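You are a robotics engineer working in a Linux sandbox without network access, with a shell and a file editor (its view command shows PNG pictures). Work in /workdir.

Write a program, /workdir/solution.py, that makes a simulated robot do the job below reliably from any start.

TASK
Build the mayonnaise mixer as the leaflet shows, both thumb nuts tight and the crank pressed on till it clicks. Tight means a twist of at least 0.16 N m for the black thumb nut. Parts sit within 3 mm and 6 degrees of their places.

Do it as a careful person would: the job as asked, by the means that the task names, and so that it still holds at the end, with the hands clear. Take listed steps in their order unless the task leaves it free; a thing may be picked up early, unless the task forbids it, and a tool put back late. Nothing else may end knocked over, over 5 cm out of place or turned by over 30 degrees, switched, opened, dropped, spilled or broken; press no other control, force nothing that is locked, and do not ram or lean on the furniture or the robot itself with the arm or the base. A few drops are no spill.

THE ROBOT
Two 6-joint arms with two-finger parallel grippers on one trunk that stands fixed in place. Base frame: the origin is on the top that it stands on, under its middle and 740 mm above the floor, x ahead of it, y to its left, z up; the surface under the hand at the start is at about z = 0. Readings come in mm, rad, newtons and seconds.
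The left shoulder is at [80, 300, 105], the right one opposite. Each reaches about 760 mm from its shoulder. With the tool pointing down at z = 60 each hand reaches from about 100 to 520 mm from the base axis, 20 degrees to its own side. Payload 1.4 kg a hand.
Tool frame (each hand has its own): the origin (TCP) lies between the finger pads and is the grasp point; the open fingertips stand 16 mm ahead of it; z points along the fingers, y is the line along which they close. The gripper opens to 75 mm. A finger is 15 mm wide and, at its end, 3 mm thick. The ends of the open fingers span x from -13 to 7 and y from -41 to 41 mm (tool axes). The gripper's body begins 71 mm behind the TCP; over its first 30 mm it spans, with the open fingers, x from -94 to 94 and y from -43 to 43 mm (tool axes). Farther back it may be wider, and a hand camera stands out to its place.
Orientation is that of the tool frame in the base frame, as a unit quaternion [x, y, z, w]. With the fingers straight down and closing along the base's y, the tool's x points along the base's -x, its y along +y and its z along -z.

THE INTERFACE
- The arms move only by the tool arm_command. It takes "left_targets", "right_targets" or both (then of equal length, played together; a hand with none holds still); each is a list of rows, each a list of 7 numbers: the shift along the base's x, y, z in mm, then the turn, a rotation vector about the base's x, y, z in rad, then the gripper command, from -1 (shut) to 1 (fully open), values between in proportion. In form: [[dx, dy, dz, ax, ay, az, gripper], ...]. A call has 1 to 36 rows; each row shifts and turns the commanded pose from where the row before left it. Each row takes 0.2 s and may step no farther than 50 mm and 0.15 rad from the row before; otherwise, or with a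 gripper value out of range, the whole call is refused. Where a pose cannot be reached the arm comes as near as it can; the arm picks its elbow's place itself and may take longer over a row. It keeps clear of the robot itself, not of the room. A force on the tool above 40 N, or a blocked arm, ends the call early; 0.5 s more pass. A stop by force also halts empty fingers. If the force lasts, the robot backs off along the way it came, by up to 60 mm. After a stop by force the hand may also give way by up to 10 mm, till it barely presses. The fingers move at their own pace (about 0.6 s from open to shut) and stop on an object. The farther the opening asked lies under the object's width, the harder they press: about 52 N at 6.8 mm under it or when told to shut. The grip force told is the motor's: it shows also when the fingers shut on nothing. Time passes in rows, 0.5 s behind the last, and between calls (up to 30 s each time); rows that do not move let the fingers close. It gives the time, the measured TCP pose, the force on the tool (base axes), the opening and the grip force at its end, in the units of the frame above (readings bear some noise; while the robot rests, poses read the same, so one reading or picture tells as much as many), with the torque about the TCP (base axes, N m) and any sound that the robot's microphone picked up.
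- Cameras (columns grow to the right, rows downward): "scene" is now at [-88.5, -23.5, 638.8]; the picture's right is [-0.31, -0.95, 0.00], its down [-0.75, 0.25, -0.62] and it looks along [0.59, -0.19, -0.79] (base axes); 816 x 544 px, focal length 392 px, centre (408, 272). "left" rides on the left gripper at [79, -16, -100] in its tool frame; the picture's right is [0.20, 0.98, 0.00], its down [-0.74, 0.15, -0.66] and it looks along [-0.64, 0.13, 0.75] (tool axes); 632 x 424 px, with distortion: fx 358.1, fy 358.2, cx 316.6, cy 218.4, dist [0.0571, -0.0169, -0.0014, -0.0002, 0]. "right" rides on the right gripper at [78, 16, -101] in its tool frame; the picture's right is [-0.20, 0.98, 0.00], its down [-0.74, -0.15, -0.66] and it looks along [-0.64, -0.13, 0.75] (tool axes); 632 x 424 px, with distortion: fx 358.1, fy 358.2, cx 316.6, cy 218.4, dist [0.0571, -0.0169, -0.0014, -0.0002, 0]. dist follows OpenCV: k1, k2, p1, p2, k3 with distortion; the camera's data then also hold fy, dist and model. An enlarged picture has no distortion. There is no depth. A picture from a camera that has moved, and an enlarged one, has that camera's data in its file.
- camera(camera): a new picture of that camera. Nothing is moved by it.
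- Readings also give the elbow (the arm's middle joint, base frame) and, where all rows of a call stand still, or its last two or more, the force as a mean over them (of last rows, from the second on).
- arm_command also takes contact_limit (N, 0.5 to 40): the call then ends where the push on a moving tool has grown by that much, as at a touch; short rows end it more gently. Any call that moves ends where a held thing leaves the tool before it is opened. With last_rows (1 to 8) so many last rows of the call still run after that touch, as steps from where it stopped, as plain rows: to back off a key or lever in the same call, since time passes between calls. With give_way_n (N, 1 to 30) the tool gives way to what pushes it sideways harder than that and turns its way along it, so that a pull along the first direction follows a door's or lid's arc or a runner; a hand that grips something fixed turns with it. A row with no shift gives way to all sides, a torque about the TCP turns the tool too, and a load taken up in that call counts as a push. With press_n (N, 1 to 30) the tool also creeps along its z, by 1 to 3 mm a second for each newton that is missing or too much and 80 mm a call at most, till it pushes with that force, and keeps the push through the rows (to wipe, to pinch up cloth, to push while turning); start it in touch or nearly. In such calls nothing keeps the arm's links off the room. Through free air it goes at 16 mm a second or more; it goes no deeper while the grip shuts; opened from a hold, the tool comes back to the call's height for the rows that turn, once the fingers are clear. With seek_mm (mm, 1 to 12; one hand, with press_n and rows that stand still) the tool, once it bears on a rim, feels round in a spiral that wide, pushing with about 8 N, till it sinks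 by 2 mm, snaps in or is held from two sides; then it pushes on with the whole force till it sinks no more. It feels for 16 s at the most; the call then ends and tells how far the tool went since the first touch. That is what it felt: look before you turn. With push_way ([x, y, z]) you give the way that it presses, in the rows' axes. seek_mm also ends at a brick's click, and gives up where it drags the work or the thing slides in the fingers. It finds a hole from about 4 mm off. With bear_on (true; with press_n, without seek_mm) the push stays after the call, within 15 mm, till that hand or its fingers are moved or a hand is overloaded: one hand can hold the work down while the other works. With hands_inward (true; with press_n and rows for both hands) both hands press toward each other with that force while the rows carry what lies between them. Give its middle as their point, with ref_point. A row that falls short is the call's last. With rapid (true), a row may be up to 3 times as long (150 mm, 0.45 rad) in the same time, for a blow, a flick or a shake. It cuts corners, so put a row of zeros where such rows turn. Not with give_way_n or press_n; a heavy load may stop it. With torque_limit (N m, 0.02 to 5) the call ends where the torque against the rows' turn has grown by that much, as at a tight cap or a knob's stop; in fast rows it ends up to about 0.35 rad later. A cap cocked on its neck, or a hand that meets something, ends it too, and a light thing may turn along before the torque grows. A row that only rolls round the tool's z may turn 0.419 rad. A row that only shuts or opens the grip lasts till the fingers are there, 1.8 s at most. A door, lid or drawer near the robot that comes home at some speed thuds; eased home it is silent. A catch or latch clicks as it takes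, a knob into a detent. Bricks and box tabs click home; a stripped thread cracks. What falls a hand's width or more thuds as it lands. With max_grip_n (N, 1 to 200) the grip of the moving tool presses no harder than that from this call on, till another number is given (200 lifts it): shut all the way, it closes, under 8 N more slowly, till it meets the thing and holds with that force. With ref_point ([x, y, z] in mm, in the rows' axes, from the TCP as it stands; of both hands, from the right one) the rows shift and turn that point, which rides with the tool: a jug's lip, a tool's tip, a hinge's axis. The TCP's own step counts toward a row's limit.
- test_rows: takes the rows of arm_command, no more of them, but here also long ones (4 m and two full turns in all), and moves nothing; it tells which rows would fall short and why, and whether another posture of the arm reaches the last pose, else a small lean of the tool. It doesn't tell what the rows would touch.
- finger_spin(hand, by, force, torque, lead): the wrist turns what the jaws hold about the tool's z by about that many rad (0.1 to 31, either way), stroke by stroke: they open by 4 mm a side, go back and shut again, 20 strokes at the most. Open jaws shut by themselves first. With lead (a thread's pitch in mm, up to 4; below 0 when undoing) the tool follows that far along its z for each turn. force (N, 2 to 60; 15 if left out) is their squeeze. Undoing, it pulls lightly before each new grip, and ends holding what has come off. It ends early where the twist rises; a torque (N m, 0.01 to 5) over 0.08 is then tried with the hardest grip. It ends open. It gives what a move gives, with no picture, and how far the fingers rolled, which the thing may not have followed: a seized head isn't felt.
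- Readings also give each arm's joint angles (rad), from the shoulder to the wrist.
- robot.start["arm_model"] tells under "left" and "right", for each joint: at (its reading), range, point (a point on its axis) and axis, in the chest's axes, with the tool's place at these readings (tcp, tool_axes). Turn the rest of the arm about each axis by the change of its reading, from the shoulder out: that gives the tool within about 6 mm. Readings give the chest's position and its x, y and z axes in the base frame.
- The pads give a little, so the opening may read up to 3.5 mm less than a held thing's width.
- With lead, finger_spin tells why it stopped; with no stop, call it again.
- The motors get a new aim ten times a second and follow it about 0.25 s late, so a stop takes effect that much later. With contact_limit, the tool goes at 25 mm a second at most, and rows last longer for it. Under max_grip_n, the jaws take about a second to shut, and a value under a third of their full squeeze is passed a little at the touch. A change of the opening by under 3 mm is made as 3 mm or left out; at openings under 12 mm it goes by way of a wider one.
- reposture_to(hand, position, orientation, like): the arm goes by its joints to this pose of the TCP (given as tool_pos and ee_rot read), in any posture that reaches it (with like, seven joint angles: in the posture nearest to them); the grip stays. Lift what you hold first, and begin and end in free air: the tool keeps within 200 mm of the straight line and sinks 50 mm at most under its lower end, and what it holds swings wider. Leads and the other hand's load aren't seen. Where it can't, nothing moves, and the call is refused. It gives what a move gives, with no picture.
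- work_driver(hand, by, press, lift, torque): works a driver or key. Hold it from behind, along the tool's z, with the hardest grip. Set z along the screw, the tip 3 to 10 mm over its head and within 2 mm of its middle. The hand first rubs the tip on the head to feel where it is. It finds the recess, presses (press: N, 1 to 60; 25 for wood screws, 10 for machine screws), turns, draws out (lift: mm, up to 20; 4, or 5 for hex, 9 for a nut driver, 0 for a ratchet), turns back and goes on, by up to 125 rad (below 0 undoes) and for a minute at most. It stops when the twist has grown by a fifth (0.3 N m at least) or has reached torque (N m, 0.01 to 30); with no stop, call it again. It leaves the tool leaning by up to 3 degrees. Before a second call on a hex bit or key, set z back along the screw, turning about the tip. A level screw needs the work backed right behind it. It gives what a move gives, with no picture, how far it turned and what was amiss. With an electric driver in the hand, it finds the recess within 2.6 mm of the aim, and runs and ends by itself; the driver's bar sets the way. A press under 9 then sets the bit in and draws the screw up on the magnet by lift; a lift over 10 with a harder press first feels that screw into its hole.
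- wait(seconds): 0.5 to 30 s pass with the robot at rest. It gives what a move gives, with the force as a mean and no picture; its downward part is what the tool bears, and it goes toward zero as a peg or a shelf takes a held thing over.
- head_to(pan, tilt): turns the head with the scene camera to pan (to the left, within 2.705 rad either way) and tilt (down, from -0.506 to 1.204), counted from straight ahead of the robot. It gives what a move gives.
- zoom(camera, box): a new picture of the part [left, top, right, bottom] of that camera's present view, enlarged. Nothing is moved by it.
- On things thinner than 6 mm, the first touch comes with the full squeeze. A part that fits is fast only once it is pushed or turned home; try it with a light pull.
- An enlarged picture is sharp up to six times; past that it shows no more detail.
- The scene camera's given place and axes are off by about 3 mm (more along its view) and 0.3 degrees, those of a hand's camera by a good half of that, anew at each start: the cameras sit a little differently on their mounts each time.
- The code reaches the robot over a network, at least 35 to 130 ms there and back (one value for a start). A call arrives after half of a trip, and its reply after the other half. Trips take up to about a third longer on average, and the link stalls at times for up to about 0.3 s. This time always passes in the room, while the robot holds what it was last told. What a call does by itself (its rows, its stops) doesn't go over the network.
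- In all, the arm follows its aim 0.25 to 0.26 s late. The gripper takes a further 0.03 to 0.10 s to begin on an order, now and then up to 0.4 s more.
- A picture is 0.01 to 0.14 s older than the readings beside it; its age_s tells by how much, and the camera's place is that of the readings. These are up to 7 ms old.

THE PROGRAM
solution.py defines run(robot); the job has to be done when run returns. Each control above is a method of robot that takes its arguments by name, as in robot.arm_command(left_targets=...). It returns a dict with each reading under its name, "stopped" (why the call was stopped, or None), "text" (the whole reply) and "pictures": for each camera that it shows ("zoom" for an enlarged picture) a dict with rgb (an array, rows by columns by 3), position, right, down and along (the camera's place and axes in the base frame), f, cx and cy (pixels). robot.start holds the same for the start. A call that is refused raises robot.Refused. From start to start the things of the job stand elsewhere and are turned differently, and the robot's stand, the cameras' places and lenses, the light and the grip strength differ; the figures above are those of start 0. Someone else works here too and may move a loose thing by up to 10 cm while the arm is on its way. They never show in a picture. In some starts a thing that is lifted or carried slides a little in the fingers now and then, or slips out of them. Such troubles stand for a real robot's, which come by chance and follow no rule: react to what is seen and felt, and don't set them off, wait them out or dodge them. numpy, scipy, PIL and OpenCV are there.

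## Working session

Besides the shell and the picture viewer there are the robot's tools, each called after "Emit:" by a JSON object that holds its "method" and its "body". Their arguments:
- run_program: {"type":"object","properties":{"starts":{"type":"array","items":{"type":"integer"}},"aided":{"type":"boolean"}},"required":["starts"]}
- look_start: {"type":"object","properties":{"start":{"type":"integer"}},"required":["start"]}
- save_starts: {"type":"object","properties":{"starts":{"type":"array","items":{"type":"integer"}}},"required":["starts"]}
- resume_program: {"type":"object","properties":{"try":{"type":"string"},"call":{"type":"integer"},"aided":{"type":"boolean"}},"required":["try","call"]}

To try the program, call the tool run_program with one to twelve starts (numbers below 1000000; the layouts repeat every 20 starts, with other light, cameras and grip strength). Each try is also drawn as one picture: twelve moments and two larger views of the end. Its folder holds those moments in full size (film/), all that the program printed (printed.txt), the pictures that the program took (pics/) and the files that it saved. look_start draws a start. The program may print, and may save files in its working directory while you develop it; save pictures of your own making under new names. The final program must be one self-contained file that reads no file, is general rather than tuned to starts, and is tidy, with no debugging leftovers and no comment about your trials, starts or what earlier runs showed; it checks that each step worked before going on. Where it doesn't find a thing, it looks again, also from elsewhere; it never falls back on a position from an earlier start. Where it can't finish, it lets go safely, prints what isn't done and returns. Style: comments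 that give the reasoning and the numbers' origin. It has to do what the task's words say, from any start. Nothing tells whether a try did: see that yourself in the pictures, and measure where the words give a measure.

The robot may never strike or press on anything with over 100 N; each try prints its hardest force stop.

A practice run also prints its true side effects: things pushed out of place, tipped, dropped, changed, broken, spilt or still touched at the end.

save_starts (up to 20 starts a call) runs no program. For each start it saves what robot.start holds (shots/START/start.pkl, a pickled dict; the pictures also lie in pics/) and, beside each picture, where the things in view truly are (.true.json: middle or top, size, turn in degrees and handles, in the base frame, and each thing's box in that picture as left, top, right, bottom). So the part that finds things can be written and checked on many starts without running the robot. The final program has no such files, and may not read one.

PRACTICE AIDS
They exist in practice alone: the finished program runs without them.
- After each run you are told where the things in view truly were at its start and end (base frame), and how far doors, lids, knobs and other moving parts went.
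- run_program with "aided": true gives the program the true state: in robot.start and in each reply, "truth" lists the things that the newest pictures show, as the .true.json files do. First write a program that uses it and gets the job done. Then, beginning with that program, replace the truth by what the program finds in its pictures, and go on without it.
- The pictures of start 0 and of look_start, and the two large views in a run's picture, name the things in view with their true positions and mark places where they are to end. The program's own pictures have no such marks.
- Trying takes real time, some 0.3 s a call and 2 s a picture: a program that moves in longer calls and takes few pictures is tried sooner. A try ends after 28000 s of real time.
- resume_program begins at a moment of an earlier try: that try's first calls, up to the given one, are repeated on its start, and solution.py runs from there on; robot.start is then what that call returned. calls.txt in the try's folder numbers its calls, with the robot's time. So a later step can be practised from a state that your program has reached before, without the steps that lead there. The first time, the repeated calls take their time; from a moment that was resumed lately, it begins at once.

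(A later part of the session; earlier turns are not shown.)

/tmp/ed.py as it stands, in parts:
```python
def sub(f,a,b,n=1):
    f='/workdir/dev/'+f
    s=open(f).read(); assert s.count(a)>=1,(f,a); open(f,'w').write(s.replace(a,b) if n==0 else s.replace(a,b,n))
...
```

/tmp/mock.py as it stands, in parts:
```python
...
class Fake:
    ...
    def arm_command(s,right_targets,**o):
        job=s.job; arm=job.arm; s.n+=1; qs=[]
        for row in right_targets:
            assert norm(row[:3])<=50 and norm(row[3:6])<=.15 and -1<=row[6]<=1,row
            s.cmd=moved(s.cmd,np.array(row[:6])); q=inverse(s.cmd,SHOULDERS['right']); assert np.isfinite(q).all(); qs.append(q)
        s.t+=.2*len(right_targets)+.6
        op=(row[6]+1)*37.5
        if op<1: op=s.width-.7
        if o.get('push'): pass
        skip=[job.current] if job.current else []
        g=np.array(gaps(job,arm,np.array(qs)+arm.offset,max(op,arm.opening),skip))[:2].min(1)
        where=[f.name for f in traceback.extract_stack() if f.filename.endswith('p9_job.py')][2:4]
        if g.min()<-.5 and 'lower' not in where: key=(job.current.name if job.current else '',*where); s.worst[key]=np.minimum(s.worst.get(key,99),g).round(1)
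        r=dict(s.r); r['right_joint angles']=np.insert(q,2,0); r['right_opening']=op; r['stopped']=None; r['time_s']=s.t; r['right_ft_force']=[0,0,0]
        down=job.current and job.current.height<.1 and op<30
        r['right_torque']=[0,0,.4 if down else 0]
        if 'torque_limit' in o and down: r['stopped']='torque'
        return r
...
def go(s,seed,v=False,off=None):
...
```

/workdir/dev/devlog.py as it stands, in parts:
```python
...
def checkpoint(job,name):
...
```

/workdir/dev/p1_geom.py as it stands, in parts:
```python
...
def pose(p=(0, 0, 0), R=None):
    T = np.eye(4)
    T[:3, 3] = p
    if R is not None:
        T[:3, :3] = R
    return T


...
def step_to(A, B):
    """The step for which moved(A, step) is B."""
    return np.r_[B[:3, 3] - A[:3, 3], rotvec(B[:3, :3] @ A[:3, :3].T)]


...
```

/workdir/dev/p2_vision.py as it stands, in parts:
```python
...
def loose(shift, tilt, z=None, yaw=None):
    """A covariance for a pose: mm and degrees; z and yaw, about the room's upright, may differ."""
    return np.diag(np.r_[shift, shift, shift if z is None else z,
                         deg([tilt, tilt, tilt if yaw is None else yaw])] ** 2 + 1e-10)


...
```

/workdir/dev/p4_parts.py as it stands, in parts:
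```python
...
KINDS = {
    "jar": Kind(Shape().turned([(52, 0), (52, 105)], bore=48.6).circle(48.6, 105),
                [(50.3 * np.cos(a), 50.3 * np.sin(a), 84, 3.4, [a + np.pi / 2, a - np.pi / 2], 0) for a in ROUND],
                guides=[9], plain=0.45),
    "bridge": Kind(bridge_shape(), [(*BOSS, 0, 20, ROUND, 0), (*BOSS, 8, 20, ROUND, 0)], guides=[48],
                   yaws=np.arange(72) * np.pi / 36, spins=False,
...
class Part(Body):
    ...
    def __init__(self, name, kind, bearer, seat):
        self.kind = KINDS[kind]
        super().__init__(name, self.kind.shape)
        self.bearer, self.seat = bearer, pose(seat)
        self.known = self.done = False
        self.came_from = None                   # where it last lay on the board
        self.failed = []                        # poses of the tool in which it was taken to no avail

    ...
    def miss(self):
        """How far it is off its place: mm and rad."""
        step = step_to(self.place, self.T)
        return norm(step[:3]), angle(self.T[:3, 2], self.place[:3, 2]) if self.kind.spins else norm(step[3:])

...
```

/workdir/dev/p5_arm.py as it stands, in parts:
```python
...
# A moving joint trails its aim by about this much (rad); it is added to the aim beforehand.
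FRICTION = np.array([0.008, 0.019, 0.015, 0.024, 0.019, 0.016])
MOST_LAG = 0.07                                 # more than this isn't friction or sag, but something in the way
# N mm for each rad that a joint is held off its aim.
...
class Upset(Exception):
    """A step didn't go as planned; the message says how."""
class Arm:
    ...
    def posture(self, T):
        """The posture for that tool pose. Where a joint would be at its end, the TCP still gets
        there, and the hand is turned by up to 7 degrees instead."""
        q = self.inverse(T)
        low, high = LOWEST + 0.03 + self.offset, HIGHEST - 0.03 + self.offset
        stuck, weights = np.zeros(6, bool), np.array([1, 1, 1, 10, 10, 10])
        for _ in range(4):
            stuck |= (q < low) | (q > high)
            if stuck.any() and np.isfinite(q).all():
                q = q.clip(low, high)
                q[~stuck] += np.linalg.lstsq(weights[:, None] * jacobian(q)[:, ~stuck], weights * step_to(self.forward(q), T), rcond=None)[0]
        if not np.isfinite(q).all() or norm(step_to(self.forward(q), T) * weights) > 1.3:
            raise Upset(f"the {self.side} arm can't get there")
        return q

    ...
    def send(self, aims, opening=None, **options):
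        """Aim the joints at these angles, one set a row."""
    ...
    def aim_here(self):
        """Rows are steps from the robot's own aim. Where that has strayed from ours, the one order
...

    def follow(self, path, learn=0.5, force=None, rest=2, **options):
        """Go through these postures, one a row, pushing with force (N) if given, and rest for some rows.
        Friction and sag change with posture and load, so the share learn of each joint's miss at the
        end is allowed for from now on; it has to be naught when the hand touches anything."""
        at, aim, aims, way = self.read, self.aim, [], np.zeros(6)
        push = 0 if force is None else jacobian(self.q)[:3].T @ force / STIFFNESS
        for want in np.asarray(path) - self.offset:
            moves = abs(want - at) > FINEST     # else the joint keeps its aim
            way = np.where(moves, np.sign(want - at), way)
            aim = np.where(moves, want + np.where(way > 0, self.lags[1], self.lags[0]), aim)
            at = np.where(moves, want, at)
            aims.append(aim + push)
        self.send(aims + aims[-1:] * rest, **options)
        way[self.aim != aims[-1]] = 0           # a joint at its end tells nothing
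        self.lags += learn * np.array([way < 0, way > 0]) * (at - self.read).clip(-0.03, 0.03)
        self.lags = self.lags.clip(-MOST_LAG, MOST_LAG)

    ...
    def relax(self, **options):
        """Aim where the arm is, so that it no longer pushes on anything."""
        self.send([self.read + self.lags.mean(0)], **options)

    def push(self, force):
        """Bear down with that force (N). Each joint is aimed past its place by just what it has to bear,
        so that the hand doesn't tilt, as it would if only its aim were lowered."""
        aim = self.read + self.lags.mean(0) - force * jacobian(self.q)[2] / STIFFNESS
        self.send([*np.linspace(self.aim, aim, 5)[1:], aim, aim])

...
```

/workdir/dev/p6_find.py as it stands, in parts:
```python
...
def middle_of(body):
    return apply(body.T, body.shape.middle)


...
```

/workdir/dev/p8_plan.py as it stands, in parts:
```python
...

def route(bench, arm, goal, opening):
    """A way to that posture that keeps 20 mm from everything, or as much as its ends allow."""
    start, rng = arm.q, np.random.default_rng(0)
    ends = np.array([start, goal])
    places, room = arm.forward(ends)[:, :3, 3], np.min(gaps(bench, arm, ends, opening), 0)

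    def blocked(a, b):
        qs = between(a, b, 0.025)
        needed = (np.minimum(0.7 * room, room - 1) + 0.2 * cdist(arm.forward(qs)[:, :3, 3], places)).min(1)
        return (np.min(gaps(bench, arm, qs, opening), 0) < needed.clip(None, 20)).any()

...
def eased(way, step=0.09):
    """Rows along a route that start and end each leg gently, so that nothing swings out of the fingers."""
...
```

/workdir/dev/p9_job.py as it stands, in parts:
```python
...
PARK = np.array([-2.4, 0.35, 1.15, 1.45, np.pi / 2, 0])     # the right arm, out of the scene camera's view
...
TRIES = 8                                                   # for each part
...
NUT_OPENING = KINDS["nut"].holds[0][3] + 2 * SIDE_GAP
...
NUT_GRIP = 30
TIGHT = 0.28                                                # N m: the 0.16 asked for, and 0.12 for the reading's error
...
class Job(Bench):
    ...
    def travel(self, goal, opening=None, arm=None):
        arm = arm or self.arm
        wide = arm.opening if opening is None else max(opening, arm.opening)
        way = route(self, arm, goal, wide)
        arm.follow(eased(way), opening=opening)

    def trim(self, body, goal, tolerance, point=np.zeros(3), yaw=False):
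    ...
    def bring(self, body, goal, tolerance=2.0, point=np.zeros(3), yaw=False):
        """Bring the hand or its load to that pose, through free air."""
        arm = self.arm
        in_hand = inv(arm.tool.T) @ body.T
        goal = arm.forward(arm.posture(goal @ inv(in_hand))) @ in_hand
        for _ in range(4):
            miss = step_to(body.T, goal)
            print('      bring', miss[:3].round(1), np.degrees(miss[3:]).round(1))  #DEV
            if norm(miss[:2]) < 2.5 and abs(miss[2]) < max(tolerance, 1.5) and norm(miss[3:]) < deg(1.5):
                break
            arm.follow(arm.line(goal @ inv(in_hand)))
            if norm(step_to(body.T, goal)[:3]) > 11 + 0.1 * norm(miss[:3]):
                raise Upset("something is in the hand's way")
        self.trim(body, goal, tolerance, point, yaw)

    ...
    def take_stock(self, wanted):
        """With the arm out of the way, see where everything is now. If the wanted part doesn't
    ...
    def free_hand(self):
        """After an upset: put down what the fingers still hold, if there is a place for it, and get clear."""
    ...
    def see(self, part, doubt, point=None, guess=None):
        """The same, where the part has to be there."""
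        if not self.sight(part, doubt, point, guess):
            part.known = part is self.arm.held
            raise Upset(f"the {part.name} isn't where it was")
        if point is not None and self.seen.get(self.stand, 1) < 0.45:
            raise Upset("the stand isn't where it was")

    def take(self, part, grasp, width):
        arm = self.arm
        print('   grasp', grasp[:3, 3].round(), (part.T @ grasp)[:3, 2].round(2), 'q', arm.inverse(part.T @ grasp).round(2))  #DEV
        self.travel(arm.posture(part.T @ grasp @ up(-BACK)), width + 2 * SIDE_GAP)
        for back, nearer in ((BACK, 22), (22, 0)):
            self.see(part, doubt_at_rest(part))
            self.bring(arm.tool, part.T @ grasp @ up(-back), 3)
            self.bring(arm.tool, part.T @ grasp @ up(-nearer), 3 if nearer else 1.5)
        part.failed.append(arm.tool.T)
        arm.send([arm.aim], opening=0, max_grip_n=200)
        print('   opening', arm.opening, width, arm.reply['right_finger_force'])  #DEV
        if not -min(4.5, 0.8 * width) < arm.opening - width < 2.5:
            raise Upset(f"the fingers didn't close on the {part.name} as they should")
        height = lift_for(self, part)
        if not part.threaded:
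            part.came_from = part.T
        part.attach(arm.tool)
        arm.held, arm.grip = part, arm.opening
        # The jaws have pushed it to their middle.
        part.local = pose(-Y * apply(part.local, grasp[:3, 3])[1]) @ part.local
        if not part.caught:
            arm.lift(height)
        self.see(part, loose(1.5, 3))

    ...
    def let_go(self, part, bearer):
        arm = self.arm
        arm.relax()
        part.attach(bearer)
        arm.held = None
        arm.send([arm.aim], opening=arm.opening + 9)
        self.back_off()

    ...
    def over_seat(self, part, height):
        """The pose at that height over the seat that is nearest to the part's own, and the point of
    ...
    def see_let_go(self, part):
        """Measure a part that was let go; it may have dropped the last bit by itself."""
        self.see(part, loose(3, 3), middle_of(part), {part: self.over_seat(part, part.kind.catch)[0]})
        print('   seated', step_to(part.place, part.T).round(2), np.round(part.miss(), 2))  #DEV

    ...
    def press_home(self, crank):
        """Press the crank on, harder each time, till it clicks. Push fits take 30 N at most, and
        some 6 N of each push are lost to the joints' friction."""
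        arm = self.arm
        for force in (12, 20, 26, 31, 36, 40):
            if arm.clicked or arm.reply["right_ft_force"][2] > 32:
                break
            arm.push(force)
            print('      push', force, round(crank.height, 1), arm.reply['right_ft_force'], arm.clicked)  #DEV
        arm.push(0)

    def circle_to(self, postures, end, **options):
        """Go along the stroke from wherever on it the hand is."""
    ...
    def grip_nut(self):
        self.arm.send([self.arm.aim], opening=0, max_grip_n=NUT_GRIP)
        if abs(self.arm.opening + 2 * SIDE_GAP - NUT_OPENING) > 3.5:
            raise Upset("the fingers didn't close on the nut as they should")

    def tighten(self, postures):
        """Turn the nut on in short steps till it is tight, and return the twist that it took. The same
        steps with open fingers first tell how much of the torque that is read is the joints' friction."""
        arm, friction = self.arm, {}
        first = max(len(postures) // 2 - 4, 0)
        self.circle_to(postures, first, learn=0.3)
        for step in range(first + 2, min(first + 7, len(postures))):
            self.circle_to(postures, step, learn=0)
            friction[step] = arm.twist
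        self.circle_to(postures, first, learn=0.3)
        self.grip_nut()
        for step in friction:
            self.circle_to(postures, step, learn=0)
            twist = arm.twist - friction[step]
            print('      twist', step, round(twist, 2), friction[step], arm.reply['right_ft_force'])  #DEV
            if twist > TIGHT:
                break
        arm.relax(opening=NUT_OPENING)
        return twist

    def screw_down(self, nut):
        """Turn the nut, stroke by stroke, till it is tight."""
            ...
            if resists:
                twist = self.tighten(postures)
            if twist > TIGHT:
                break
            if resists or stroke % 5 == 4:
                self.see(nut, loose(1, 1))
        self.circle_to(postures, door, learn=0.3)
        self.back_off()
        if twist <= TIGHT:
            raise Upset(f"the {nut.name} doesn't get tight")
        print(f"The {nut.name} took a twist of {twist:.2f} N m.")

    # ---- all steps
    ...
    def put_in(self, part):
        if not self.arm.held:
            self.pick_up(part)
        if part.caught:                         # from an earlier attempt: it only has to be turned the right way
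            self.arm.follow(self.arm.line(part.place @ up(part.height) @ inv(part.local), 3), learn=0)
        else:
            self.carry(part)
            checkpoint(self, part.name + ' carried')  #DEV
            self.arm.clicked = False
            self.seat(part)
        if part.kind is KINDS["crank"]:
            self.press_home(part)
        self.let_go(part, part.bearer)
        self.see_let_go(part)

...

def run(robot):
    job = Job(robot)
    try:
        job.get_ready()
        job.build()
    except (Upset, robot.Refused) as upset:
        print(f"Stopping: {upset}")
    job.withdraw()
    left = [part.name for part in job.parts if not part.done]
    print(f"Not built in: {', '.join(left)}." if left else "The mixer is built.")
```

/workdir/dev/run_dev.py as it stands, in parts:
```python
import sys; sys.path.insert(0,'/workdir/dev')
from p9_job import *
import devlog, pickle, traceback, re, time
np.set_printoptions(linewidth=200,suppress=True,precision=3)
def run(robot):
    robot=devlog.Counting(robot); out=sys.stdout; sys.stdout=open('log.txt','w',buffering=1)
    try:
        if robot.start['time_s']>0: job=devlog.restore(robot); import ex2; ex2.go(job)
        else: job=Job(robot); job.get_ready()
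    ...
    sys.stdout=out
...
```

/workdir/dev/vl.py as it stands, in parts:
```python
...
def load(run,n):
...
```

```bash
cd /workdir/runs; for r in 121 122 130 132; do echo == $r; grep -B5 "in the hand's way" 030_start$r/log.txt | cut -c1-170; done; cat > /tmp/br.py <<'E'
import re,glob,numpy as np
seqs=[]
for f in glob.glob('/workdir/runs/030*/log.txt'):
    cur=[]
    for l in open(f):
        m=re.match(r'\s+bring \[(.*?)\]',l)
        if m: cur.append(np.linalg.norm([float(x) for x in m.group(1).split()]))
        elif cur: seqs.append(cur); cur=[]
for k in range(4):
    v=np.array([s[k] for s in seqs if len(s)>k]); print(k,len(v),np.percentile(v,[50,90,99,100]).round(1))
E
python /tmp/br.py
```

```text
== 121
    look 93 sure 0.95 hand [ 0.3 -0.8 -0.7] offset [-0.4 -0.3  0.5  1.2  0.1 -3.9] {'crank': 1.14, 'stand': -1.0}
      part [ 2.  -1.5 -0.7] [-0.5  1.6 -2.9] at [442.9 -15.9  38.8]
    look 94 sure 0.93 hand [1.9 1.6 2.3] offset [-0.2 -0.3 -0.2  1.2  0.1 -3.6] {'crank': 1.01, 'stand': -1.0}
      part [2.2 1.6 0.3] [-1.2 -0.8  0.6] at [446.9 -13.5  48. ]
      bring [-2.7 -2.   0.4] [ 2.5  1.6 -0.3]
crank: something is in the hand's way
== 122
      trim [ 0.3 -0.9 -0.7] [-0.2 -0.  -0.7]
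      bring [ -5.3  15.5 -15.8] [-0.2 -0.  -0.7]
   SHORT [ 0.005 -0.065  0.066 -0.076  0.029  0.094] ["right joints allow a turn about the tool's z of: [3.142, -0.873]"]
      bring [0.4 1.8 0.6] [ 0.6  1.  -1. ]
   SHORT [ 0.005  0.005  0.031 -0.067 -0.015  0.094] ["right joints allow a turn about the tool's z of: [0.698, -0.873]"]
crank: something is in the hand's way
== 130
== jar  call 21  t 57  real 155
   grasp [ 22. -46. 103.] [ 0.35  0.19 -0.92] q [0.57 0.81 0.74 1.19 1.6  0.06]
    look 3 sure 1.05 hand [ 2.7 -3.3 -1. ] offset [-0.   0.4 -1.1  0.9  0.9 -1.4] {'jar': 1.29, 'stand': -1.0}
      part [-0.3  0.2 -0. ] [0.5 0.1 0.2] at [466.4  20.5  64.7]
      bring [-1.4  3.8 -2.2] [ 1.5  0.2 -0.2]
jar: something is in the hand's way
--
    look 63 sure 1.05 hand [ 0.4  1.4 -0.3] offset [ 0.3  0.3 -0.8  0.6 -0.  -0.5] {'left thumb nut': 0.97, 'stand': -1.0}
      part [0.2 0.3 0.1] [0.1 0.3 0. ] at [ 532.  -552.5   20. ]
      bring [-0.3  0.5 -0.8] [0.  0.6 0. ]
      trim [-0.3  0.5 -0.8] [0.  0.6 0. ]
      bring [  8.2   0.5 -21.1] [0.  0.6 0. ]
left thumb nut: something is in the hand's way
== 132
   grasp [  9. -50. 103.] [ 0.38  0.11 -0.92] q [0.56 0.83 0.7  1.22 1.68 0.24]
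      tries [0.51, 1.23]
    look 3 sure 1.23 hand [ 5.1 -8.7  0.4] offset [-0.3 -0.3  0.4  2.9 -0.4 -2.8] {'jar': 1.38, 'stand': -1.0}
      part [-0.4  0.5 -0.1] [0.2 0.2 0.1] at [487.9  12.4  65.1]
      bring [-12.2   2.5  -6.2] [ 0.3  2.7 -0.6]
jar: something is in the hand's way
0 1230 [ 9.5 23.4 28.4 30.2]
1 894 [ 2.2  4.7  8.1 10.5]
2 341 [ 2.2  4.5  6.5 10. ]
3 149 [2.2 4.6 5.9 7. ]
```

```bash
cd /workdir/runs; for r in 120 135; do echo == $r; grep -B42 "right beater is" 030_start$r/log.txt | grep -v "watcher\|trim" | cut -c1-170; done
```

```text
== 120
    lined up? [ 0.2 -0.7  1.8] [0.1 0.2 0. ]
      lower 106.4 [ 0.3 -0.5] [0.1, 1.0, 2.4]
      lower 102.9 [ 0.7 -1. ] [0.5, 0.5, 1.8]
      lower 95.2 [ 0.7 -0.9] [0.3, 2.1, 0.9]
      lower 87.1 [ 0.4 -0.4] [1.3, 1.5, 1.6]
      lower 78.9 [ 0.7 -1.3] [0.6, 0.4, 1.9]
      lower 70.3 [ 0.6 -1.3] [1.3, 0.7, 2.0]
      lower 60.8 [-0.1 -1.3] [1.4, 0.8, 2.8]
      lower 53.0 [ 0.1 -1.3] [1.3, 0.5, 2.2]
      lower 44.6 [ 0.3 -1.7] [1.3, 0.8, 1.5]
      lower 36.0 [ 0.3 -0.7] [0.6, 0.6, 1.1]
      lower 28.0 [ 0.3 -0.7] [0.2, 1.8, 2.1]
      lower 19.3 [-0.2 -1.3] [1.2, 1.3, 1.8]
      lower 11.4 [ 0.2 -1.8] [0.4, 1.5, 2.1]
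      bring [-0.2 -1.8  1.6] [-0.   0.2  0. ]
      bring [ 1.3 -0.7  1.2] [-0.  -0.2 -0.3]
    look 36 sure 0.90 hand [-1.7 -0.3 -0.4] offset [-0.1 -0.1  0.2  1.3  0.2 -1.1] {'right beater': 0.7, 'bridge': 1.03, 'stand': 1.03}
      part [-0.9  0.1 -1.8] [ 0.2 -0.5  0. ] at [ 303.6 -254.5  115.1]
    lined up? [1.  0.1 1.6] [-0.5  0.6  0. ]
      lower 8.8 [-0.1 -0.4] [-0.3, -0.2, 1.6]
      lower 5.9 [-0.5  0.1] [0.1, 0.2, 0.6]
      lower 1.0 [-0.2 -0.3] [-0.2, 0.1, 2.2]
      lower 1.1 [-0.4 -0. ] [0.0, 0.3, 3.7]
      lower 0.2 [0.1 0.5] [-1.3, -0.2, 6.5]
      lower 0.9 [-0.6 -0.4] [-2.2, -0.5, 4.8]
      lower 0.8 [-0.2  0.3] [-0.3, 0.8, 4.7]
    look 37 sure 0.86 hand [-0.6 -0.1 -0.2] offset [-0.3 -0.3  0.3  1.3 -0.  -1.1] {'right beater': 0.77, 'bridge': 1.06, 'stand': 0.95}
      part [-1.8 -1.8 -2.6] [-0.7  1.2  0.8] at [ 307.  -254.3  103. ]
   seated [ 5.18  0.71 -0.59  0.05  0.01 -3.05] [5.26 0.04]
right beater: the right beater is 5.3 mm and 2 degrees off its place
== 135
      lower 76.2 [-0.7  0.4] [1.4, 1.5, 2.4]
      lower 69.4 [-0.8 -1.5] [1.8, -0.5, 2.0]
      lower 63.4 [-0.9 -1. ] [1.4, 0.9, 1.6]
      lower 56.3 [-0.3 -0.5] [0.5, 2.3, 2.3]
      lower 49.9 [-1.  -0.5] [1.6, 1.3, 2.0]
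      lower 43.3 [-0.4 -0.2] [0.9, 1.2, 1.9]
      lower 37.7 [-1.2 -0.3] [1.3, 1.3, 1.1]
      lower 32.0 [-0.7 -0.2] [0.4, 0.9, 1.7]
      lower 25.2 [-0.5 -0.1] [1.5, 0.7, 0.5]
      lower 19.7 [-0.1 -0.5] [2.4, 1.0, 1.8]
      lower 13.6 [-1. -0.] [0.9, 1.1, 2.1]
      bring [-3.4 -0.8 -0.6] [-0.5  1.5 -0. ]
      bring [-0.5 -0.7  1.4] [ 0.3 -0.3 -0.4]
    look 32 sure 1.04 hand [ 0.9 -0.5 -2.1] offset [-0.2 -0.3  0.1  1.6 -0.6  1.3] {'right beater': 1.04, 'bridge': 1.1, 'stand': 1.05}
      part [ 0.6 -0.3 -1.7] [ 0.1 -0.3 -0.3] at [ 308.8 -252.   112.8]
    lined up? [-0.1 -0.4  3.5] [ 0.3 -0.3 -0. ]
      bring [0.4 0.2 3.5] [ 0.3 -0.3 -0. ]
      bring [ 0.2  0.9 -0.2] [ 0.2  0.2 -0.1]
    look 33 sure 1.04 hand [ 0.   0.3 -0.4] offset [-0.  -0.2  0.2  1.6 -0.3  1.3] {'right beater': 1.02, 'bridge': 1.1, 'stand': 1.04}
      part [-0.1 -0.2 -0.3] [-0.2  0.  -0.1] at [ 308.3 -253.   116.3]
    lined up? [0.6 0.6 0.1] [ 0.3  0.1 -0. ]
      lower 14.4 [-1.  -0.1] [1.3, 1.9, 0.4]
      lower 12.6 [-0.7 -0. ] [1.4, 0.9, 1.2]
      lower 10.8 [-0.7 -0. ] [0.7, 1.4, 2.2]
      lower 9.1 [-1.2 -0.1] [0.8, 1.9, 1.1]
      lower 6.8 [-0.6 -0.4] [1.3, 0.9, 1.3]
      lower 5.8 [-1.9 -0.6] [-0.6, 0.9, 4.5]
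      lower 6.1 [-2.  -0.6] [-0.4, -0.6, 5.2]
      lower -0.8 [ 1.9 -0. ] [-0.3, 0.5, 3.7]
    look 34 sure 1.02 hand [-0.3 -0.  -0.1] offset [-0.1 -0.3  0.2  1.6 -0.4  1.2] {'right beater': 0.84, 'bridge': 1.07, 'stand': 1.02}
      part [-1.5 -0.5 -1. ] [-0.1  0.9  0.4] at [ 309.6 -252.   102.6]
   seated [ 4.11  0.57 -0.8  -0.02 -0.03  1.6 ] [4.22 0.04]
right beater: the right beater is 4.2 mm and 2 degrees off its place
```

```bash
cd /workdir/runs; cat /tmp/tr.py; grep "==" 030_start120/log.txt | sed -n 5,10p; python /tmp/tr.py 030_start120 beater 150 330 | tail -30; grep -A22 "right beater is" 030_start120/log.txt | grep -v "watcher\|trim" | cut -c1-170
```

```text
"""tr.py RUN name [from to]: changes of a thing's true pose"""
import sys,pickle,numpy as np
t=pickle.load(open(f'/workdir/runs/{sys.argv[1]}/truth.pkl','rb')); lo,hi=(map(int,sys.argv[3:5]) if sys.argv[3:] else (0,9999)); last=None
for n in sorted(t):
    if lo<=n<=hi:
        now=sorted((tuple(x['centre']),x['yaw'],x['tilt']) for x in t[n] if sys.argv[2] in x['name'])
        if now and now!=last: print(n,*[f"{[int(v) for v in c]} {y:.0f} t{k}" for c,y,k in now]); last=now
== left beater  call 108  t 181  real 396
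== left beater carried  call 124  t 206  real 436
== right beater  call 179  t 274  real 543
== right beater again  call 208  t 323  real 607
== right beater carried  call 231  t 360  real 660
== right beater  call 286  t 430  real 765
257 [305, -253, 130] -132 t3 [306, -216, 104] -135 t0
258 [306, -253, 122] -131 t3 [306, -216, 104] -135 t0
259 [305, -253, 113] -131 t3 [306, -216, 104] -135 t0
260 [304, -253, 113] -131 t2 [306, -216, 104] -135 t0
261 [305, -256, 114] -131 t2 [306, -216, 104] -135 t0
262 [306, -254, 115] -131 t3 [306, -216, 104] -135 t0
267 [306, -216, 104] -135 t0 [307, -254, 115] -131 t3
268 [306, -216, 104] -135 t0 [307, -254, 116] -131 t3
270 [306, -216, 104] -135 t0 [307, -252, 116] -131 t3
271 [306, -216, 104] -135 t0 [308, -252, 117] -131 t3
272 [306, -216, 104] -135 t0 [307, -254, 116] -131 t3
273 [306, -216, 104] -135 t0 [307, -254, 113] -131 t3
274 [306, -216, 104] -135 t0 [308, -254, 109] -131 t3
275 [306, -216, 104] -135 t0 [308, -254, 105] -131 t3
276 [306, -216, 104] -135 t1 [309, -254, 105] -131 t4
277 [307, -216, 104] -135 t2 [309, -254, 105] -131 t5
278 [307, -216, 104] -135 t2 [310, -254, 105] -131 t5
279 [308, -216, 104] -135 t3 [310, -253, 105] -131 t5
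281 [306, -254, 104] -131 t0 [306, -216, 104] -135 t0
312 [306, -254, 104] -132 t0 [306, -216, 104] -135 t0
313 [306, -216, 104] -135 t0 [307, -254, 104] -131 t0
314 [304, -254, 213] -131 t1 [306, -216, 104] -135 t0
315 [304, -254, 217] -131 t1 [306, -216, 104] -135 t0
317 [302, -255, 225] -119 t2 [306, -216, 104] -135 t0
321 [302, -255, 226] -119 t2 [306, -216, 104] -135 t0
322 [304, -254, 210] -119 t3 [306, -216, 104] -135 t0
323 [304, -254, 211] -119 t2 [306, -216, 104] -135 t0
324 [305, -254, 213] -119 t2 [306, -216, 104] -135 t0
328 [305, -255, 214] -119 t1 [306, -216, 104] -135 t0
329 [306, -216, 104] -135 t0 [307, -255, 213] -119 t0
right beater: the right beater is 5.3 mm and 2 degrees off its place
== right beater  call 286  t 430  real 765
      aim_here [0.001 0.    0.002 0.    0.001 0.002] None
    look 39 sure 0.00 hand [0. 0. 0.] offset [-0.3 -0.3  0.3  1.3 -0.  -1.1] {'right beater': 0.93, 'bridge': 1.1, 'stand': 0.97}
      part [-1.8 -2.3 -0.4] [-1.   0.9 -1.3] at [ 306.3 -255.4  102.6]
   grasp [  0.   7. 130.] [ 0.62  0.04 -0.78] q [ 0.24 -0.56  2.15  0.89  1.68  0.12]
    look 40 sure 0.97 hand [ 0.6 -0.   0.5] offset [ 0.1 -0.   0.   1.4  0.5 -1.2] {'right beater': 1.12, 'stand': 0.9}
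      part [1.1 1.  0. ] [ 0.5 -0.3  0.2] at [ 307.  -254.9  102.6]
      bring [ 1.3 -0.4 -2.5] [0.5 0.4 0.2]
      bring [ 15.7   0.6 -20.4] [0.5 0.4 0.2]
      bring [-0.4  0.9  0.7] [ 0.3 -0.4 -0.1]
    look 41 sure 0.97 hand [0.  0.7 0.3] offset [ 0.3 -0.1  0.   1.3  0.6 -1. ] {'right beater': 1.1, 'stand': 0.95}
      part [ 0.7  0.4 -0.1] [ 0.2 -0.1 -1.1] at [ 307.6 -254.8  102.6]
      bring [-0.1  0.5  0.2] [ 0.5 -0.4 -1.2]
      bring [ 13.8   1.3 -16.9] [ 0.5 -0.4 -1.2]
      bring [-1.3 -0.2  0.5] [-0.2 -0.1 -0.2]
   opening 6.5 8 52.1
    look 42 sure 0.96 hand [-1.3  0.2  0.6] offset [ 0.3 -0.1 -0.2  1.7  0.6 -0.9] {'right beater': 0.93, 'stand': -1.0}
```

```bash
cd /workdir/runs; awk '/== crank carried/,/== funnel  /' 030_start123/log.txt | grep -v "watcher" | cut -c1-190; python /tmp/tr.py 030_start123 crank 700 1000 | tail -12
```

```text
== crank carried  call 776  t 1308  real 2323
      bring [  2.7  -1.  -22.3] [-0.4  0.9  1.3]
      bring [ 0.1 -0.9 -1.4] [-0.2  0.7  0.1]
      trim [ 0.1 -0.9 -1.4] [-0.2  0.7  0.1]
    look 99 sure 1.03 hand [-0.2 -0.3 -0. ] offset [-0.4 -0.5  0.6  4.2 -0.1 -3.1] {'crank': 1.12, 'large gear': 0.98, 'stand': 1.19}
      part [-0.1 -0.2  0. ] [-0.1 -0.  -0.4] at [ 301.6 -318.   231.8]
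    lined up? [ 0.1 -0.8 -1.5] [-0.1  0.7  0.5]
      trim [ 0.1 -0.8 -1.5] [-0.1  0.7  0.5]
      trim [-0.   0.4 -1.5] [ 0.3  0.8 -0.1]
      lower 15.0 [ 1.  -0.9] [2.1, -0.3, 2.9]
      lower 12.0 [0.5 0.1] [1.0, 0.1, 2.0]
      lower 9.5 [ 0.  -0.6] [1.3, -0.2, 1.2]
      lower 6.9 [0.6 0.1] [2.2, 1.5, 2.5]
   SHORT [-0.001  0.022  0.032  0.092  0.021  0.034] ["right joints allow a turn about the tool's z of: [2.618, -1.92]"]
      push 12 -0.0 [1.4, -1.1, 5.9] False
   SHORT [-0.002  0.046  0.071  0.141  0.033  0.034] ["right joints allow a turn about the tool's z of: [2.618, -1.92]"]
      push 20 -3.5 [-0.8, 1.4, 15.8] False
   SHORT [0.    0.063 0.087 0.176 0.047 0.034] ["right joints allow a turn about the tool's z of: [2.618, -1.92]", 'heard: snap']
   SOUND ['heard: snap']
      push 26 -8.2 [-1.0, -0.2, 19.9] True
    look 100 sure 0.99 hand [-0.2  0.3  0.2] offset [-0.5 -0.6  0.7  4.1 -0.3 -3.2] {'crank': 1.08, 'large gear': 0.99, 'stand': 1.12}
      part [0.1 0.3 0.9] [-0.7 -1.2 -0.3] at [ 302.2 -317.9  215.5]
   seated [-0.05  0.63  1.1  -0.   -0.01  0.01] [1.27 0.01]
== funnel  call 796  t 1331  real 2374
776 [300, -321, 252] -92 t0
777 [304, -322, 232] -91 t0
782 [303, -322, 230] -90 t0
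783 [304, -322, 226] -90 t0
784 [304, -322, 223] -90 t0
785 [304, -322, 221] -90 t0
786 [305, -322, 217] -90 t1
787 [305, -322, 216] -90 t1
788 [305, -322, 215] -90 t1
791 [305, -323, 215] -90 t2
792 [305, -321, 215] -90 t0
797 [307, -321, 215] -84 t0
```

```bash
cd /workdir/runs; ls 030_start137; cat > /tmp/endt.py <<'E'
import sys,pickle,numpy as np,glob
for d in sorted(glob.glob('/workdir/runs/%s*'%sys.argv[1])):
    t=pickle.load(open(d+'/truth.pkl','rb')); last={}
    for n in sorted(t):
        names={}
        for x in t[n]: names.setdefault(x['name'],[]).append(x)
        for k,v in names.items():
            v=sorted({(tuple(x['centre']),x['yaw'],x['tilt']) for x in v})
            if len(v)>=len(last.get(k,[])): last[k]=v
    if len(sys.argv)>2: print(last)
    print(d[-3:],' | '.join(k.split()[-1][:5]+' '+';'.join('%d,%d,%d%s'%(*c,' t%d'%tl if tl else '')+(' y%d'%y if 'crank' in k or 'stand' in k else '') for c,y,tl in v) for k,v in sorted(last.items()) if any(w in k for w in('stand','jar','beater','gear','crank','funnel','pin'))))
E
python /tmp/endt.py 030
```

```text
calls.pkl
calls.txt
film
film.png
log.txt
looks
pics
printed.txt
solution.py
truth.pklTraceback (most recent call last):
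  File "/tmp/endt.py", line 8, in <module>
    v=sorted({(tuple(x['centre']),x['yaw'],x['tilt']) for x in v})
                                  ~^^^^^^^
KeyError: 'yaw'
```

```bash
cd /workdir/runs; sed -i "s/x\['yaw'\],x\['tilt'\]/x.get('yaw',0),x.get('tilt',0)/" /tmp/endt.py; python /tmp/endt.py 030; tail -c 1500 030_start137/printed.txt
```

```text
120 pin 266,-235,203 t4 | strap 306,-255,171 | gear 306,-303,180 | crank 305,-321,215 y-91 | jar 305,-234,79 | stand 305,-255,100 y-90 | funne 268,-235,178 | gear 305,-254,159;306,-217,159 | beate 305,-254,104;306,-216,104
121 pin 267,-235,203 | strap 305,-255,171 | gear 305,-304,180 | crank 305,-322,215 y-90 | jar 305,-236,79 | stand 305,-255,100 y-90 | funne 267,-235,178 | gear 305,-217,159;306,-254,159 | beate 305,-254,104;305,-216,104
122 pin 240,-265,203 | strap 282,-274,171 | gear 294,-321,180 | crank 300,-338,215 y-71 | jar 276,-255,79 | stand 281,-275,100 y-75 | funne 240,-265,178 | gear 271,-237,159;282,-274,159 | beate 272,-237,104;282,-274,104
123 pin 266,-235,203 t4 | strap 305,-255,171 | gear 305,-303,180 | crank 307,-321,215 y-84 | jar 305,-235,79 | stand 305,-255,100 y-90 | funne 268,-235,178 | gear 305,-255,159;306,-216,159 | beate 305,-255,104;306,-216,104
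128 pin 267,-234,203 t2 | strap 306,-255,171 | gear 305,-302,180 | crank 305,-321,215 y-90 | jar 306,-234,79 | stand 305,-255,100 y-90 | funne 267,-235,178 | gear 304,-216,159;305,-253,159 | beate 305,-253,104;305,-216,104
130 pin 266,-236,203 t4 | strap 305,-254,171 | gear 305,-303,180 | crank 305,-321,215 y-90 | jar 306,-235,79 | stand 305,-255,100 y-90 | funne 268,-235,178 | gear 305,-254,159;305,-216,159 | beate 305,-254,104;305,-216,104
132 pin 266,-235,203 t4 | strap 306,-255,171 | gear 305,-303,180 | crank 305,-321,215 y-90 | jar 306,-234,79 | stand 305,-255,100 y-90 | funne 268,-235,178 | gear 306,-253,159;306,-215,159 | beate 306,-253,104;306,-215,104
133 pin 265,-235,203 t4 | strap 306,-255,171 | gear 305,-303,180 | crank 304,-321,215 y-91 | jar 306,-235,79 | stand 305,-255,100 y-90 | funne 267,-235,178 | gear 304,-254,159;305,-216,159 | beate 304,-254,104;305,-216,104
134 pin 269,-235,203 | strap 306,-254,171 | gear 305,-303,180 | crank 305,-321,215 y-90 | jar 307,-235,79 | stand 305,-255,100 y-90 | funne 268,-235,178 | gear 305,-216,159;306,-255,159 | beate 305,-216,104;306,-254,104
135 pin 267,-235,203 | strap 305,-254,171 | gear 304,-303,180 | crank 304,-322,215 y-90 | jar 306,-234,79 | stand 305,-255,100 y-90 | funne 267,-236,178 | gear 304,-255,159;304,-216,159 | beate 304,-255,104;304,-216,104
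136 pin 266,-236,203 t4 | strap 306,-256,171 | gear 305,-303,180 | crank 305,-322,215 y-91 | jar 306,-235,79 | stand 305,-255,100 y-90 | funne 268,-235,178 | gear 306,-254,159;306,-216,159 | beate 305,-216,104;306,-255,104
137 pin 265,-235,203 t4 | strap 305,-255,171 | gear 304,-302,180 | crank 304,-321,215 y-91 | jar 304,-236,79 | stand 305,-255,100 y-90 | funne 267,-234,178 | gear 304,-214,159;305,-252,159 | beate 305,-253,104;305,-215,104
LEFT [] cpu 160
```

```bash
cd /tmp; cat ed.py; cat > e1.py <<'E'
from ed import *
sub('p5_arm.py','''FRICTION = np.array([0.008, 0.019, 0.015, 0.024, 0.019, 0.016])
''','''FRICTION = np.array([0.007, 0.020, 0.019, 0.022, 0.017, 0.013])
# The shoulder rubs the more the more it bears: its lag grows by this much of the upper arm's lean.
LOADED = np.array([0, 0.015, 0, 0, 0, 0])
''')
sub('p5_arm.py','''            aim = np.where(moves, want + np.where(way > 0, self.lags[1], self.lags[0]), aim)
''','''            lag = np.where(way > 0, self.lags[1], self.lags[0]) + way * LOADED * want[1]
            aim = np.where(moves, want + lag, aim)
''')
sub('p5_arm.py','''    def follow(self, path,''','''    def open_to(self, opening, **options):
        self.send([self.aim], opening, **options)

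    def follow(self, path,''')
sub('p9_job.py','''        arm = arm or self.arm
        wide = arm.opening if opening is None else max(opening, arm.opening)
        way = route(self, arm, goal, wide)
        arm.follow(eased(way), opening=opening)
''','''        """Go to that posture, and have the fingers that far open there; on the way they stay narrow."""
        arm = arm or self.arm
        if opening is not None and opening < arm.asked:
            arm.open_to(opening)
        arm.follow(eased(route(self, arm, goal)))
        if opening is not None and opening > arm.asked:
            arm.open_to(opening)
''')
sub('p8_plan.py','def route(bench, arm, goal, opening):','def route(bench, arm, goal):')
sub('p8_plan.py','    start, rng = arm.q, np.random.default_rng(0)','    start, opening, rng = arm.q, arm.opening, np.random.default_rng(0)')
sub('p9_job.py','''        for _ in range(4):
            miss = step_to(body.T, goal)
''','''        # Friction alone makes it miss by up to 15 mm at first, and by 8 mm once its lag has been learnt.
        for allowed in (22, 12, 12, 12):
            miss = step_to(body.T, goal)
''')
sub('p9_job.py','> 11 + 0.1 * norm(miss[:3]):','> allowed:')
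sub('p9_job.py','arm.send([arm.aim], opening=0, max_grip_n=200)','arm.open_to(0, max_grip_n=200)')
sub('p9_job.py','arm.send([arm.aim], opening=arm.opening + 9)','arm.open_to(arm.opening + 9)')
sub('p9_job.py','self.arm.send([self.arm.aim], opening=0, max_grip_n=NUT_GRIP)','self.arm.open_to(0, max_grip_n=NUT_GRIP)')
sub('p9_job.py','''        """Measure a part that was let go; it may have dropped the last bit by itself."""
''','''        """Measure a part that was let go. It straightens up, and may drop the last bit by itself."""
        part.T = self.over_seat(part, max(part.height, 0))[0] if part.kind.spins else part.T
''')
sub('p4_parts.py','''        """How far it is off its place: mm and rad."""
        step = step_to(self.place, self.T)
''','''        """How far its middle is off its place, and how askew it is: mm and rad."""
        step = step_to(self.place @ pose(self.shape.middle), self.T @ pose(self.shape.middle))
''')
sub('p4_parts.py','''        self.known = self.done = False
''','''        self.known = self.done = False
        self.fast = not self.kind.catch         # a thread has to be tight and a snap has to click; the rest only sit
''')
sub('p9_job.py','''            if arm.clicked or arm.reply["right_ft_force"][2] > 32:
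                break
            arm.push(force)
            print('      push', force, round(crank.height, 1), arm.reply['right_ft_force'], arm.clicked)  #DEV
        arm.push(0)
''','''            if arm.clicked or arm.reply["right_ft_force"][2] > 32:
                break
            arm.push(force)
            print('      push', force, round(crank.height, 1), arm.reply['right_ft_force'], arm.clicked)  #DEV
        arm.push(0)
        crank.fast = arm.clicked
''')
sub('p9_job.py','''        arm.relax(opening=NUT_OPENING)
        return twist
''','''        self.release_nut()
        return twist
''')
sub('p9_job.py','''    def tighten(self, postures):''','''    def release_nut(self):
        self.arm.relax(opening=NUT_OPENING)
        self.arm.aim_here()                     # a torque limit shifts the robot's aim, the more so where it stops the hand

    def tighten(self, postures):''')
sub('p9_job.py','''            arm.relax(opening=NUT_OPENING)
            nut.T =''','''            self.release_nut()
            nut.T =''')
sub('p9_job.py','''        if twist <= TIGHT:
            raise Upset(f"the {nut.name} doesn't get tight")
''','''        if twist <= TIGHT:
            raise Upset(f"the {nut.name} doesn't get tight")
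        nut.fast = True
''')
s=open('/workdir/dev/p9_job.py').read()
a=s.index('        if part.kind is KINDS["crank"]:\n            self.press_home')
s=s[:a]+'''        if part.kind is KINDS["crank"] and not part.fast:
            self.press_home(part)
        self.let_go(part, part.bearer)
        self.see_let_go(part)

    def build_in(self, part):
        is_nut = part.kind is KINDS["nut"]
        if not part.known:
            raise Upset(f"the {part.name} isn't to be found")
        if part.threaded and not self.arm.held:         # an earlier attempt has left it there
            self.see(part, loose(2, 2), middle_of(part))
        if not (part.caught if is_nut else part.in_place and part.fast):
            self.put_in(part)
        if is_nut and part.caught:
            self.screw_down(part)
            self.see(part, loose(1.5, 1), middle_of(part))
        if not part.in_place:
            off, askew = part.miss()
            raise Upset(f"the {part.name} is {off:.1f} mm and {np.degrees(askew):.0f} degrees off its place")
        if not part.fast:
            raise Upset(f"the {part.name} isn't fast")

    def see_to(self, part):
        """Build the part in; after an upset, put things in order and try again."""
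        part.done = False
        for attempt in range(TRIES):
            checkpoint(self, part.name)  #DEV
            try:
                if attempt:
                    self.free_hand()
                if (attempt or not part.known) and not self.arm.held:
                    self.take_stock(part)
                self.build_in(part)
                part.done = True
                return
            except (Upset, self.robot.Refused) as upset:
                print(f"{part.name}: {upset}")
        raise Upset(f"the {part.name} can't be built in")

    def build(self):
        for part in self.parts:
            if part.done: continue  #DEV
            self.see_to(part)
        # The crank turns at a touch, so it is looked at once more when the hand has left.
        self.travel(PARK)
        self.see_to(next(part for part in self.parts if part.kind is KINDS["crank"]))

    def withdraw(self):
        """Leave with empty hands, clear of the work."""
        arm = self.arm
        steps = [self.free_hand, lambda: arm.held and self.let_go(arm.held, None), lambda: self.travel(PARK)]
        for step in steps[-1:] if all(part.done for part in self.parts) else steps:
            try:
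                step()
            except (Upset, self.robot.Refused) as upset:
                print(f"On leaving: {upset}")


'''+s[s.index('def run(robot):'):]
open('/workdir/dev/p9_job.py','w').write(s)
sub('run_dev.py','''        job.build()
''','''        try: job.build()
        except Upset as u: print('Stopping:',u)
''')
E
python e1.py; cat mock.py
```

```text
def sub(f,a,b,n=1):
    f='/workdir/dev/'+f
    s=open(f).read(); assert s.count(a)>=1,(f,a); open(f,'w').write(s.replace(a,b) if n==0 else s.replace(a,b,n))
def between(f,a,b,new):
    f='/workdir/dev/'+f
    s=open(f).read(); i=s.index(a); j=s.index(b,i) if b else len(s); open(f,'w').write(s[:i]+new+s[j:])
"""kinematic mock: mock.py 'range(20)' seed [v]"""
import sys,io,contextlib,traceback; sys.path.insert(0,'/tmp')
from tplan import *
import p9_job, p5_arm, p7_bench
from p9_job import *
p9_job.checkpoint=lambda *a:None; p5_arm.trace=lambda *a:None
np.set_printoptions(linewidth=200,suppress=True,precision=2)
class Fake:
    class Refused(Exception): pass
    def __init__(s,start): s.start=start; s.r={k:v for k,v in start.items() if k!='pictures'}; s.t=0; s.n=0; s.worst={}; s.width=0
    def arm_command(s,right_targets,**o):
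        job=s.job; arm=job.arm; s.n+=1; qs=[]
        for row in right_targets:
            assert norm(row[:3])<=50 and norm(row[3:6])<=.15 and -1<=row[6]<=1,row
            s.cmd=moved(s.cmd,np.array(row[:6])); q=inverse(s.cmd,SHOULDERS['right']); assert np.isfinite(q).all(); qs.append(q)
        s.t+=.2*len(right_targets)+.6
        op=(row[6]+1)*37.5
        if op<1: op=s.width-.7
        if o.get('push'): pass
        skip=[job.current] if job.current else []
        g=np.array(gaps(job,arm,np.array(qs)+arm.offset,max(op,arm.opening),skip))[:2].min(1)
        where=[f.name for f in traceback.extract_stack() if f.filename.endswith('p9_job.py')][2:4]
        if g.min()<-.5 and 'lower' not in where: key=(job.current.name if job.current else '',*where); s.worst[key]=np.minimum(s.worst.get(key,99),g).round(1)
        r=dict(s.r); r['right_joint angles']=np.insert(q,2,0); r['right_opening']=op; r['stopped']=None; r['time_s']=s.t; r['right_ft_force']=[0,0,0]
        down=job.current and job.current.height<.1 and op<30
        r['right_torque']=[0,0,.4 if down else 0]
        if 'torque_limit' in o and down: r['stopped']='torque'
        return r
    def reposture_to(s,**k): return s.arm_command([[0,0,0,0,0,0,2*s.job.arm.asked/75-1]])
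class MJob(Job):
    current=None
    def look(s,subjects=(),point=None,guess=None):
        s.seen={b:1 for b in s.things()}; s.robot.pics+=1+2*(point is not None); rng=s.rng
        s.arm.offset=s.off0+deg(rng.normal(0,[.1,.1,.1,.4,.3,.3])); s.arm.place_tool()
        for p in subjects:
            if p is s.arm.held and not getattr(p,'shook',0): p.T=moved(p.T,np.r_[rng.normal(0,.7,3),deg(rng.normal(0,1,3))]); p.shook=1
            if guess and p in guess: p.T=guess[p]
    def take(s,part,grasp,width): s.robot.width=width; part.shook=0; s.moves+=1; super().take(part,grasp,width)
    def set_down(s,part,stop):
        super().set_down(part,stop); part.T=moved(part.T,np.r_[s.rng.normal(0,2,2),0,0,0,deg(s.rng.normal(0,3))])
    def press_home(s,c): s.arm.clicked=True; s.arm.follow(s.arm.line(up(-c.height)@s.arm.tool.T))
    def see_let_go(s,p): p.T=s.over_seat(p,6*(p.kind is KINDS['nut']))[0]@turn(-X*0); p.T=p.place@up(p.height)@turn(Z*rotvec(inv(p.place)@p.T)[2]); s.robot.pics+=3
    def take_stock(s,w): s.travel(PARK)
    def build_in(s,p):
        s.current=p; s.moves=0; t=time.time()
        try: super().build_in(p)
        except Upset as e: s.log.append(f'!{p.name}: {e} ({[f.name for f in traceback.extract_tb(e.__traceback__)][2:5]})'); raise
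        if s.moves>1: s.log.append(f'{p.name} x{s.moves}')
        if time.time()-t>20: s.log.append(f'[{p.name} {time.time()-t:.0f}s]')
def go(s,seed,v=False,off=None):
    w=world(s); r=Fake(w.robot.start); job=MJob(r); r.job=job; r.pics=0; job.rng=rng=np.random.default_rng(seed*100+s); job.log=[]
    for a,b in ((job.board,w.board),(job.stand,w.stand),(job.leaflet,w.leaflet)): a.T=b.T
    job.fixtures=[job.stand,job.foot,job.board,job.rack,job.leaflet,job.rests,job.room]
    for a,b in zip(job.parts,w.parts):
        a.T,a.known=b.T,b.known
    for p in job.parts:
        if not p.known: p.T=pose((500,-560,12)); p.known=True
    job.off0=job.arm.offset=deg(rng.uniform(-1,1,6)*[.7,.7,.7,5,5,5]) if off is None else deg(np.array(off))
    job.arm.lags[:]=0; job.arm.place_tool(); r.cmd=links(job.arm.read,SHOULDERS['right'])[3]
    job.watcher.read=WATCH; job.watcher.opening=3; job.watcher.place_tool()
    t=time.time()
    with contextlib.redirect_stdout(sys.stdout if v else io.StringIO()):
        try: job.travel(PARK); job.build(); job.withdraw()
        except Exception: job.log.append(traceback.format_exc())
    print(s,np.degrees(job.off0[3:]).round(1),'OK' if all(p.done for p in job.parts) else 'FAILED',f'sim {r.t:.0f} calls {r.n} pics {r.pics} cpu {time.time()-t:.0f}','; '.join(job.log),{k:list(map(float,g)) for k,g in r.worst.items()},flush=True)
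if __name__=='__main__':
    for s in eval(sys.argv[1]): go(s,int(sys.argv[2]),'v' in sys.argv[3:],eval(sys.argv[3]) if sys.argv[3:] and sys.argv[3]!='v' else None)
```

```bash
cd /tmp; sed -i 's/def press_home(s,c): s.arm.clicked=True;/def press_home(s,c): c.fast=True;/; s/try: job.travel(PARK); job.build(); job.withdraw()/try: job.travel(PARK); job.build(); job.withdraw()\n        except Upset as e: job.log.append(str(e))/' mock.py
cat > /workdir/dev/head.py <<'E'
"""Builds the mayonnaise mixer as the leaflet shows it.

The joints' readings are millimetres and degrees off, and the parts fit to half a millimetre. So
every pose that matters is measured: models of the parts are laid over the edges in the pictures,
which places the parts, the hand and the cameras at once. The right hand builds. Over each seat its
own camera, the scene camera and the left hand's camera line the part up from three sides.

Each step is checked by what is seen and felt. After an upset the hand puts down what it holds,
the work place is surveyed anew, and the step is tried again.
"""
E
cat > /workdir/dev/build.py <<'E'
"""concatenate the parts into one file: python build.py OUT"""
import re,sys,ast,glob
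out=open('/workdir/dev/head.py').read()
for f in sorted(glob.glob('/workdir/dev/p[1-9]_*.py')):
    out+=''.join(l for l in open(f) if '#DEV' not in l)
out=re.sub(r'\n{4,}','\n\n\n',out).rstrip()+'\n'
open(sys.argv[1],'w').write(out)
tree=ast.parse(out)
# unused names, crudely
names={}
for n in ast.walk(tree):
    if isinstance(n,(ast.FunctionDef,ast.ClassDef)): names.setdefault(n.name,0)
    if isinstance(n,ast.Name) and isinstance(n.ctx,ast.Store): names.setdefault(n.id,0)
    if isinstance(n,ast.Attribute) and isinstance(n.ctx,ast.Store): names.setdefault(n.attr,0)
    if isinstance(n,ast.alias): names.setdefault(n.asname or n.name,0)
for n in ast.walk(tree):
    if isinstance(n,ast.Name) and isinstance(n.ctx,ast.Load) and n.id in names: names[n.id]+=1
    if isinstance(n,ast.Attribute) and isinstance(n.ctx,ast.Load) and n.attr in names: names[n.attr]+=1
print('unused:',[k for k,v in names.items() if not v and k not in('run','_','__init__')])
for fn in ast.walk(tree):
    if isinstance(fn,ast.FunctionDef):
        st={n.id for n in ast.walk(fn) if isinstance(n,ast.Name) and isinstance(n.ctx,ast.Store)}|{a.arg for a in fn.args.args}
        ld={n.id for n in ast.walk(fn) if isinstance(n,ast.Name) and isinstance(n.ctx,ast.Load)}
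        if st-ld-{'_','self'}: print('  unused in',fn.name,st-ld-{'_','self'})
import builtins
top=set(names)|set(dir(builtins))|{a.arg for n in ast.walk(tree) if isinstance(n,ast.arguments) for a in n.args+n.kwonlyargs+[x for x in (n.vararg,n.kwarg) if x]}|{n.name for n in ast.walk(tree) if isinstance(n,ast.ExceptHandler)}
print('undefined:',{n.id for n in ast.walk(tree) if isinstance(n,ast.Name) and n.id not in top})
L=out.splitlines(); print(len(L),'lines; over 125:',[i+1 for i,l in enumerate(L) if len(l)>125])
print([l.strip() for l in L if 'print(' in l])
E
cd /workdir; python dev/build.py /tmp/sol.py; (OMP_NUM_THREADS=1 python /tmp/mock.py '[18,3,8,11]' 5 & OMP_NUM_THREADS=1 python /tmp/mock.py '[19,2,6,12]' 5; wait)
```

```text
unused: ['rough']
  unused in likely {'rough'}
  unused in get_ready {'sure'}
undefined: set()
2204 lines; over 125: [667, 752, 762, 765, 913, 1273, 1291, 1310, 1326, 1356, 1396, 1422, 1424, 1431, 1482, 1534, 1588, 1653, 1669, 1827, 1988]
['print(f"The {nut.name} took a twist of {twist:.2f} N m.")', 'print(f"{part.name}: {upset}")', 'print(f"On leaving: {upset}")', 'print(f"Stopping: {upset}")', 'print(f"Not built in: {\', \'.join(left)}." if left else "The mixer is built.")']
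18 [ 2.5 -2.1 -2.4] OK sim 1068 calls 531 pics 263 cpu 26 crank x3 {('strap', 'build_in', 'put_in'): [-1.4, 25.1]}
19 [-0.6 -2.1  4.4] OK sim 1098 calls 563 pics 266 cpu 32 crank x4 {('strap', 'build_in', 'put_in'): [-3.3, 21.7]}
3 [ 0.1  4.  -3.5] OK sim 1060 calls 537 pics 257 cpu 15 crank x2 {('strap', 'build_in', 'put_in'): [-3.4, 21.2]}
2 [-0.3 -0.  -4.3] OK sim 1082 calls 548 pics 269 cpu 23 crank x3 {('strap', 'build_in', 'put_in'): [-4.4, 19.0]}
8 [-3.5 -1.8  0.3] OK sim 1128 calls 584 pics 285 cpu 21 crank x3 {('strap', 'build_in', 'put_in'): [-1.4, 41.8]}
6 [-1.8  0.5  0.2] OK sim 1072 calls 544 pics 266 cpu 15 crank x2 {('jar', 'build_in', 'put_in'): [-1.0, 16.6], ('strap', 'build_in', 'put_in'): [-1.2, 44.0]}
11 [3.9 0.8 0.7] OK sim 1085 calls 537 pics 272 cpu 23 crank x3 {}
12 [-2.7 -3.  -2.4] OK sim 1093 calls 549 pics 254 cpu 27 crank x3 {('strap', 'build_in', 'put_in'): [-1.2, 42.7]}
```

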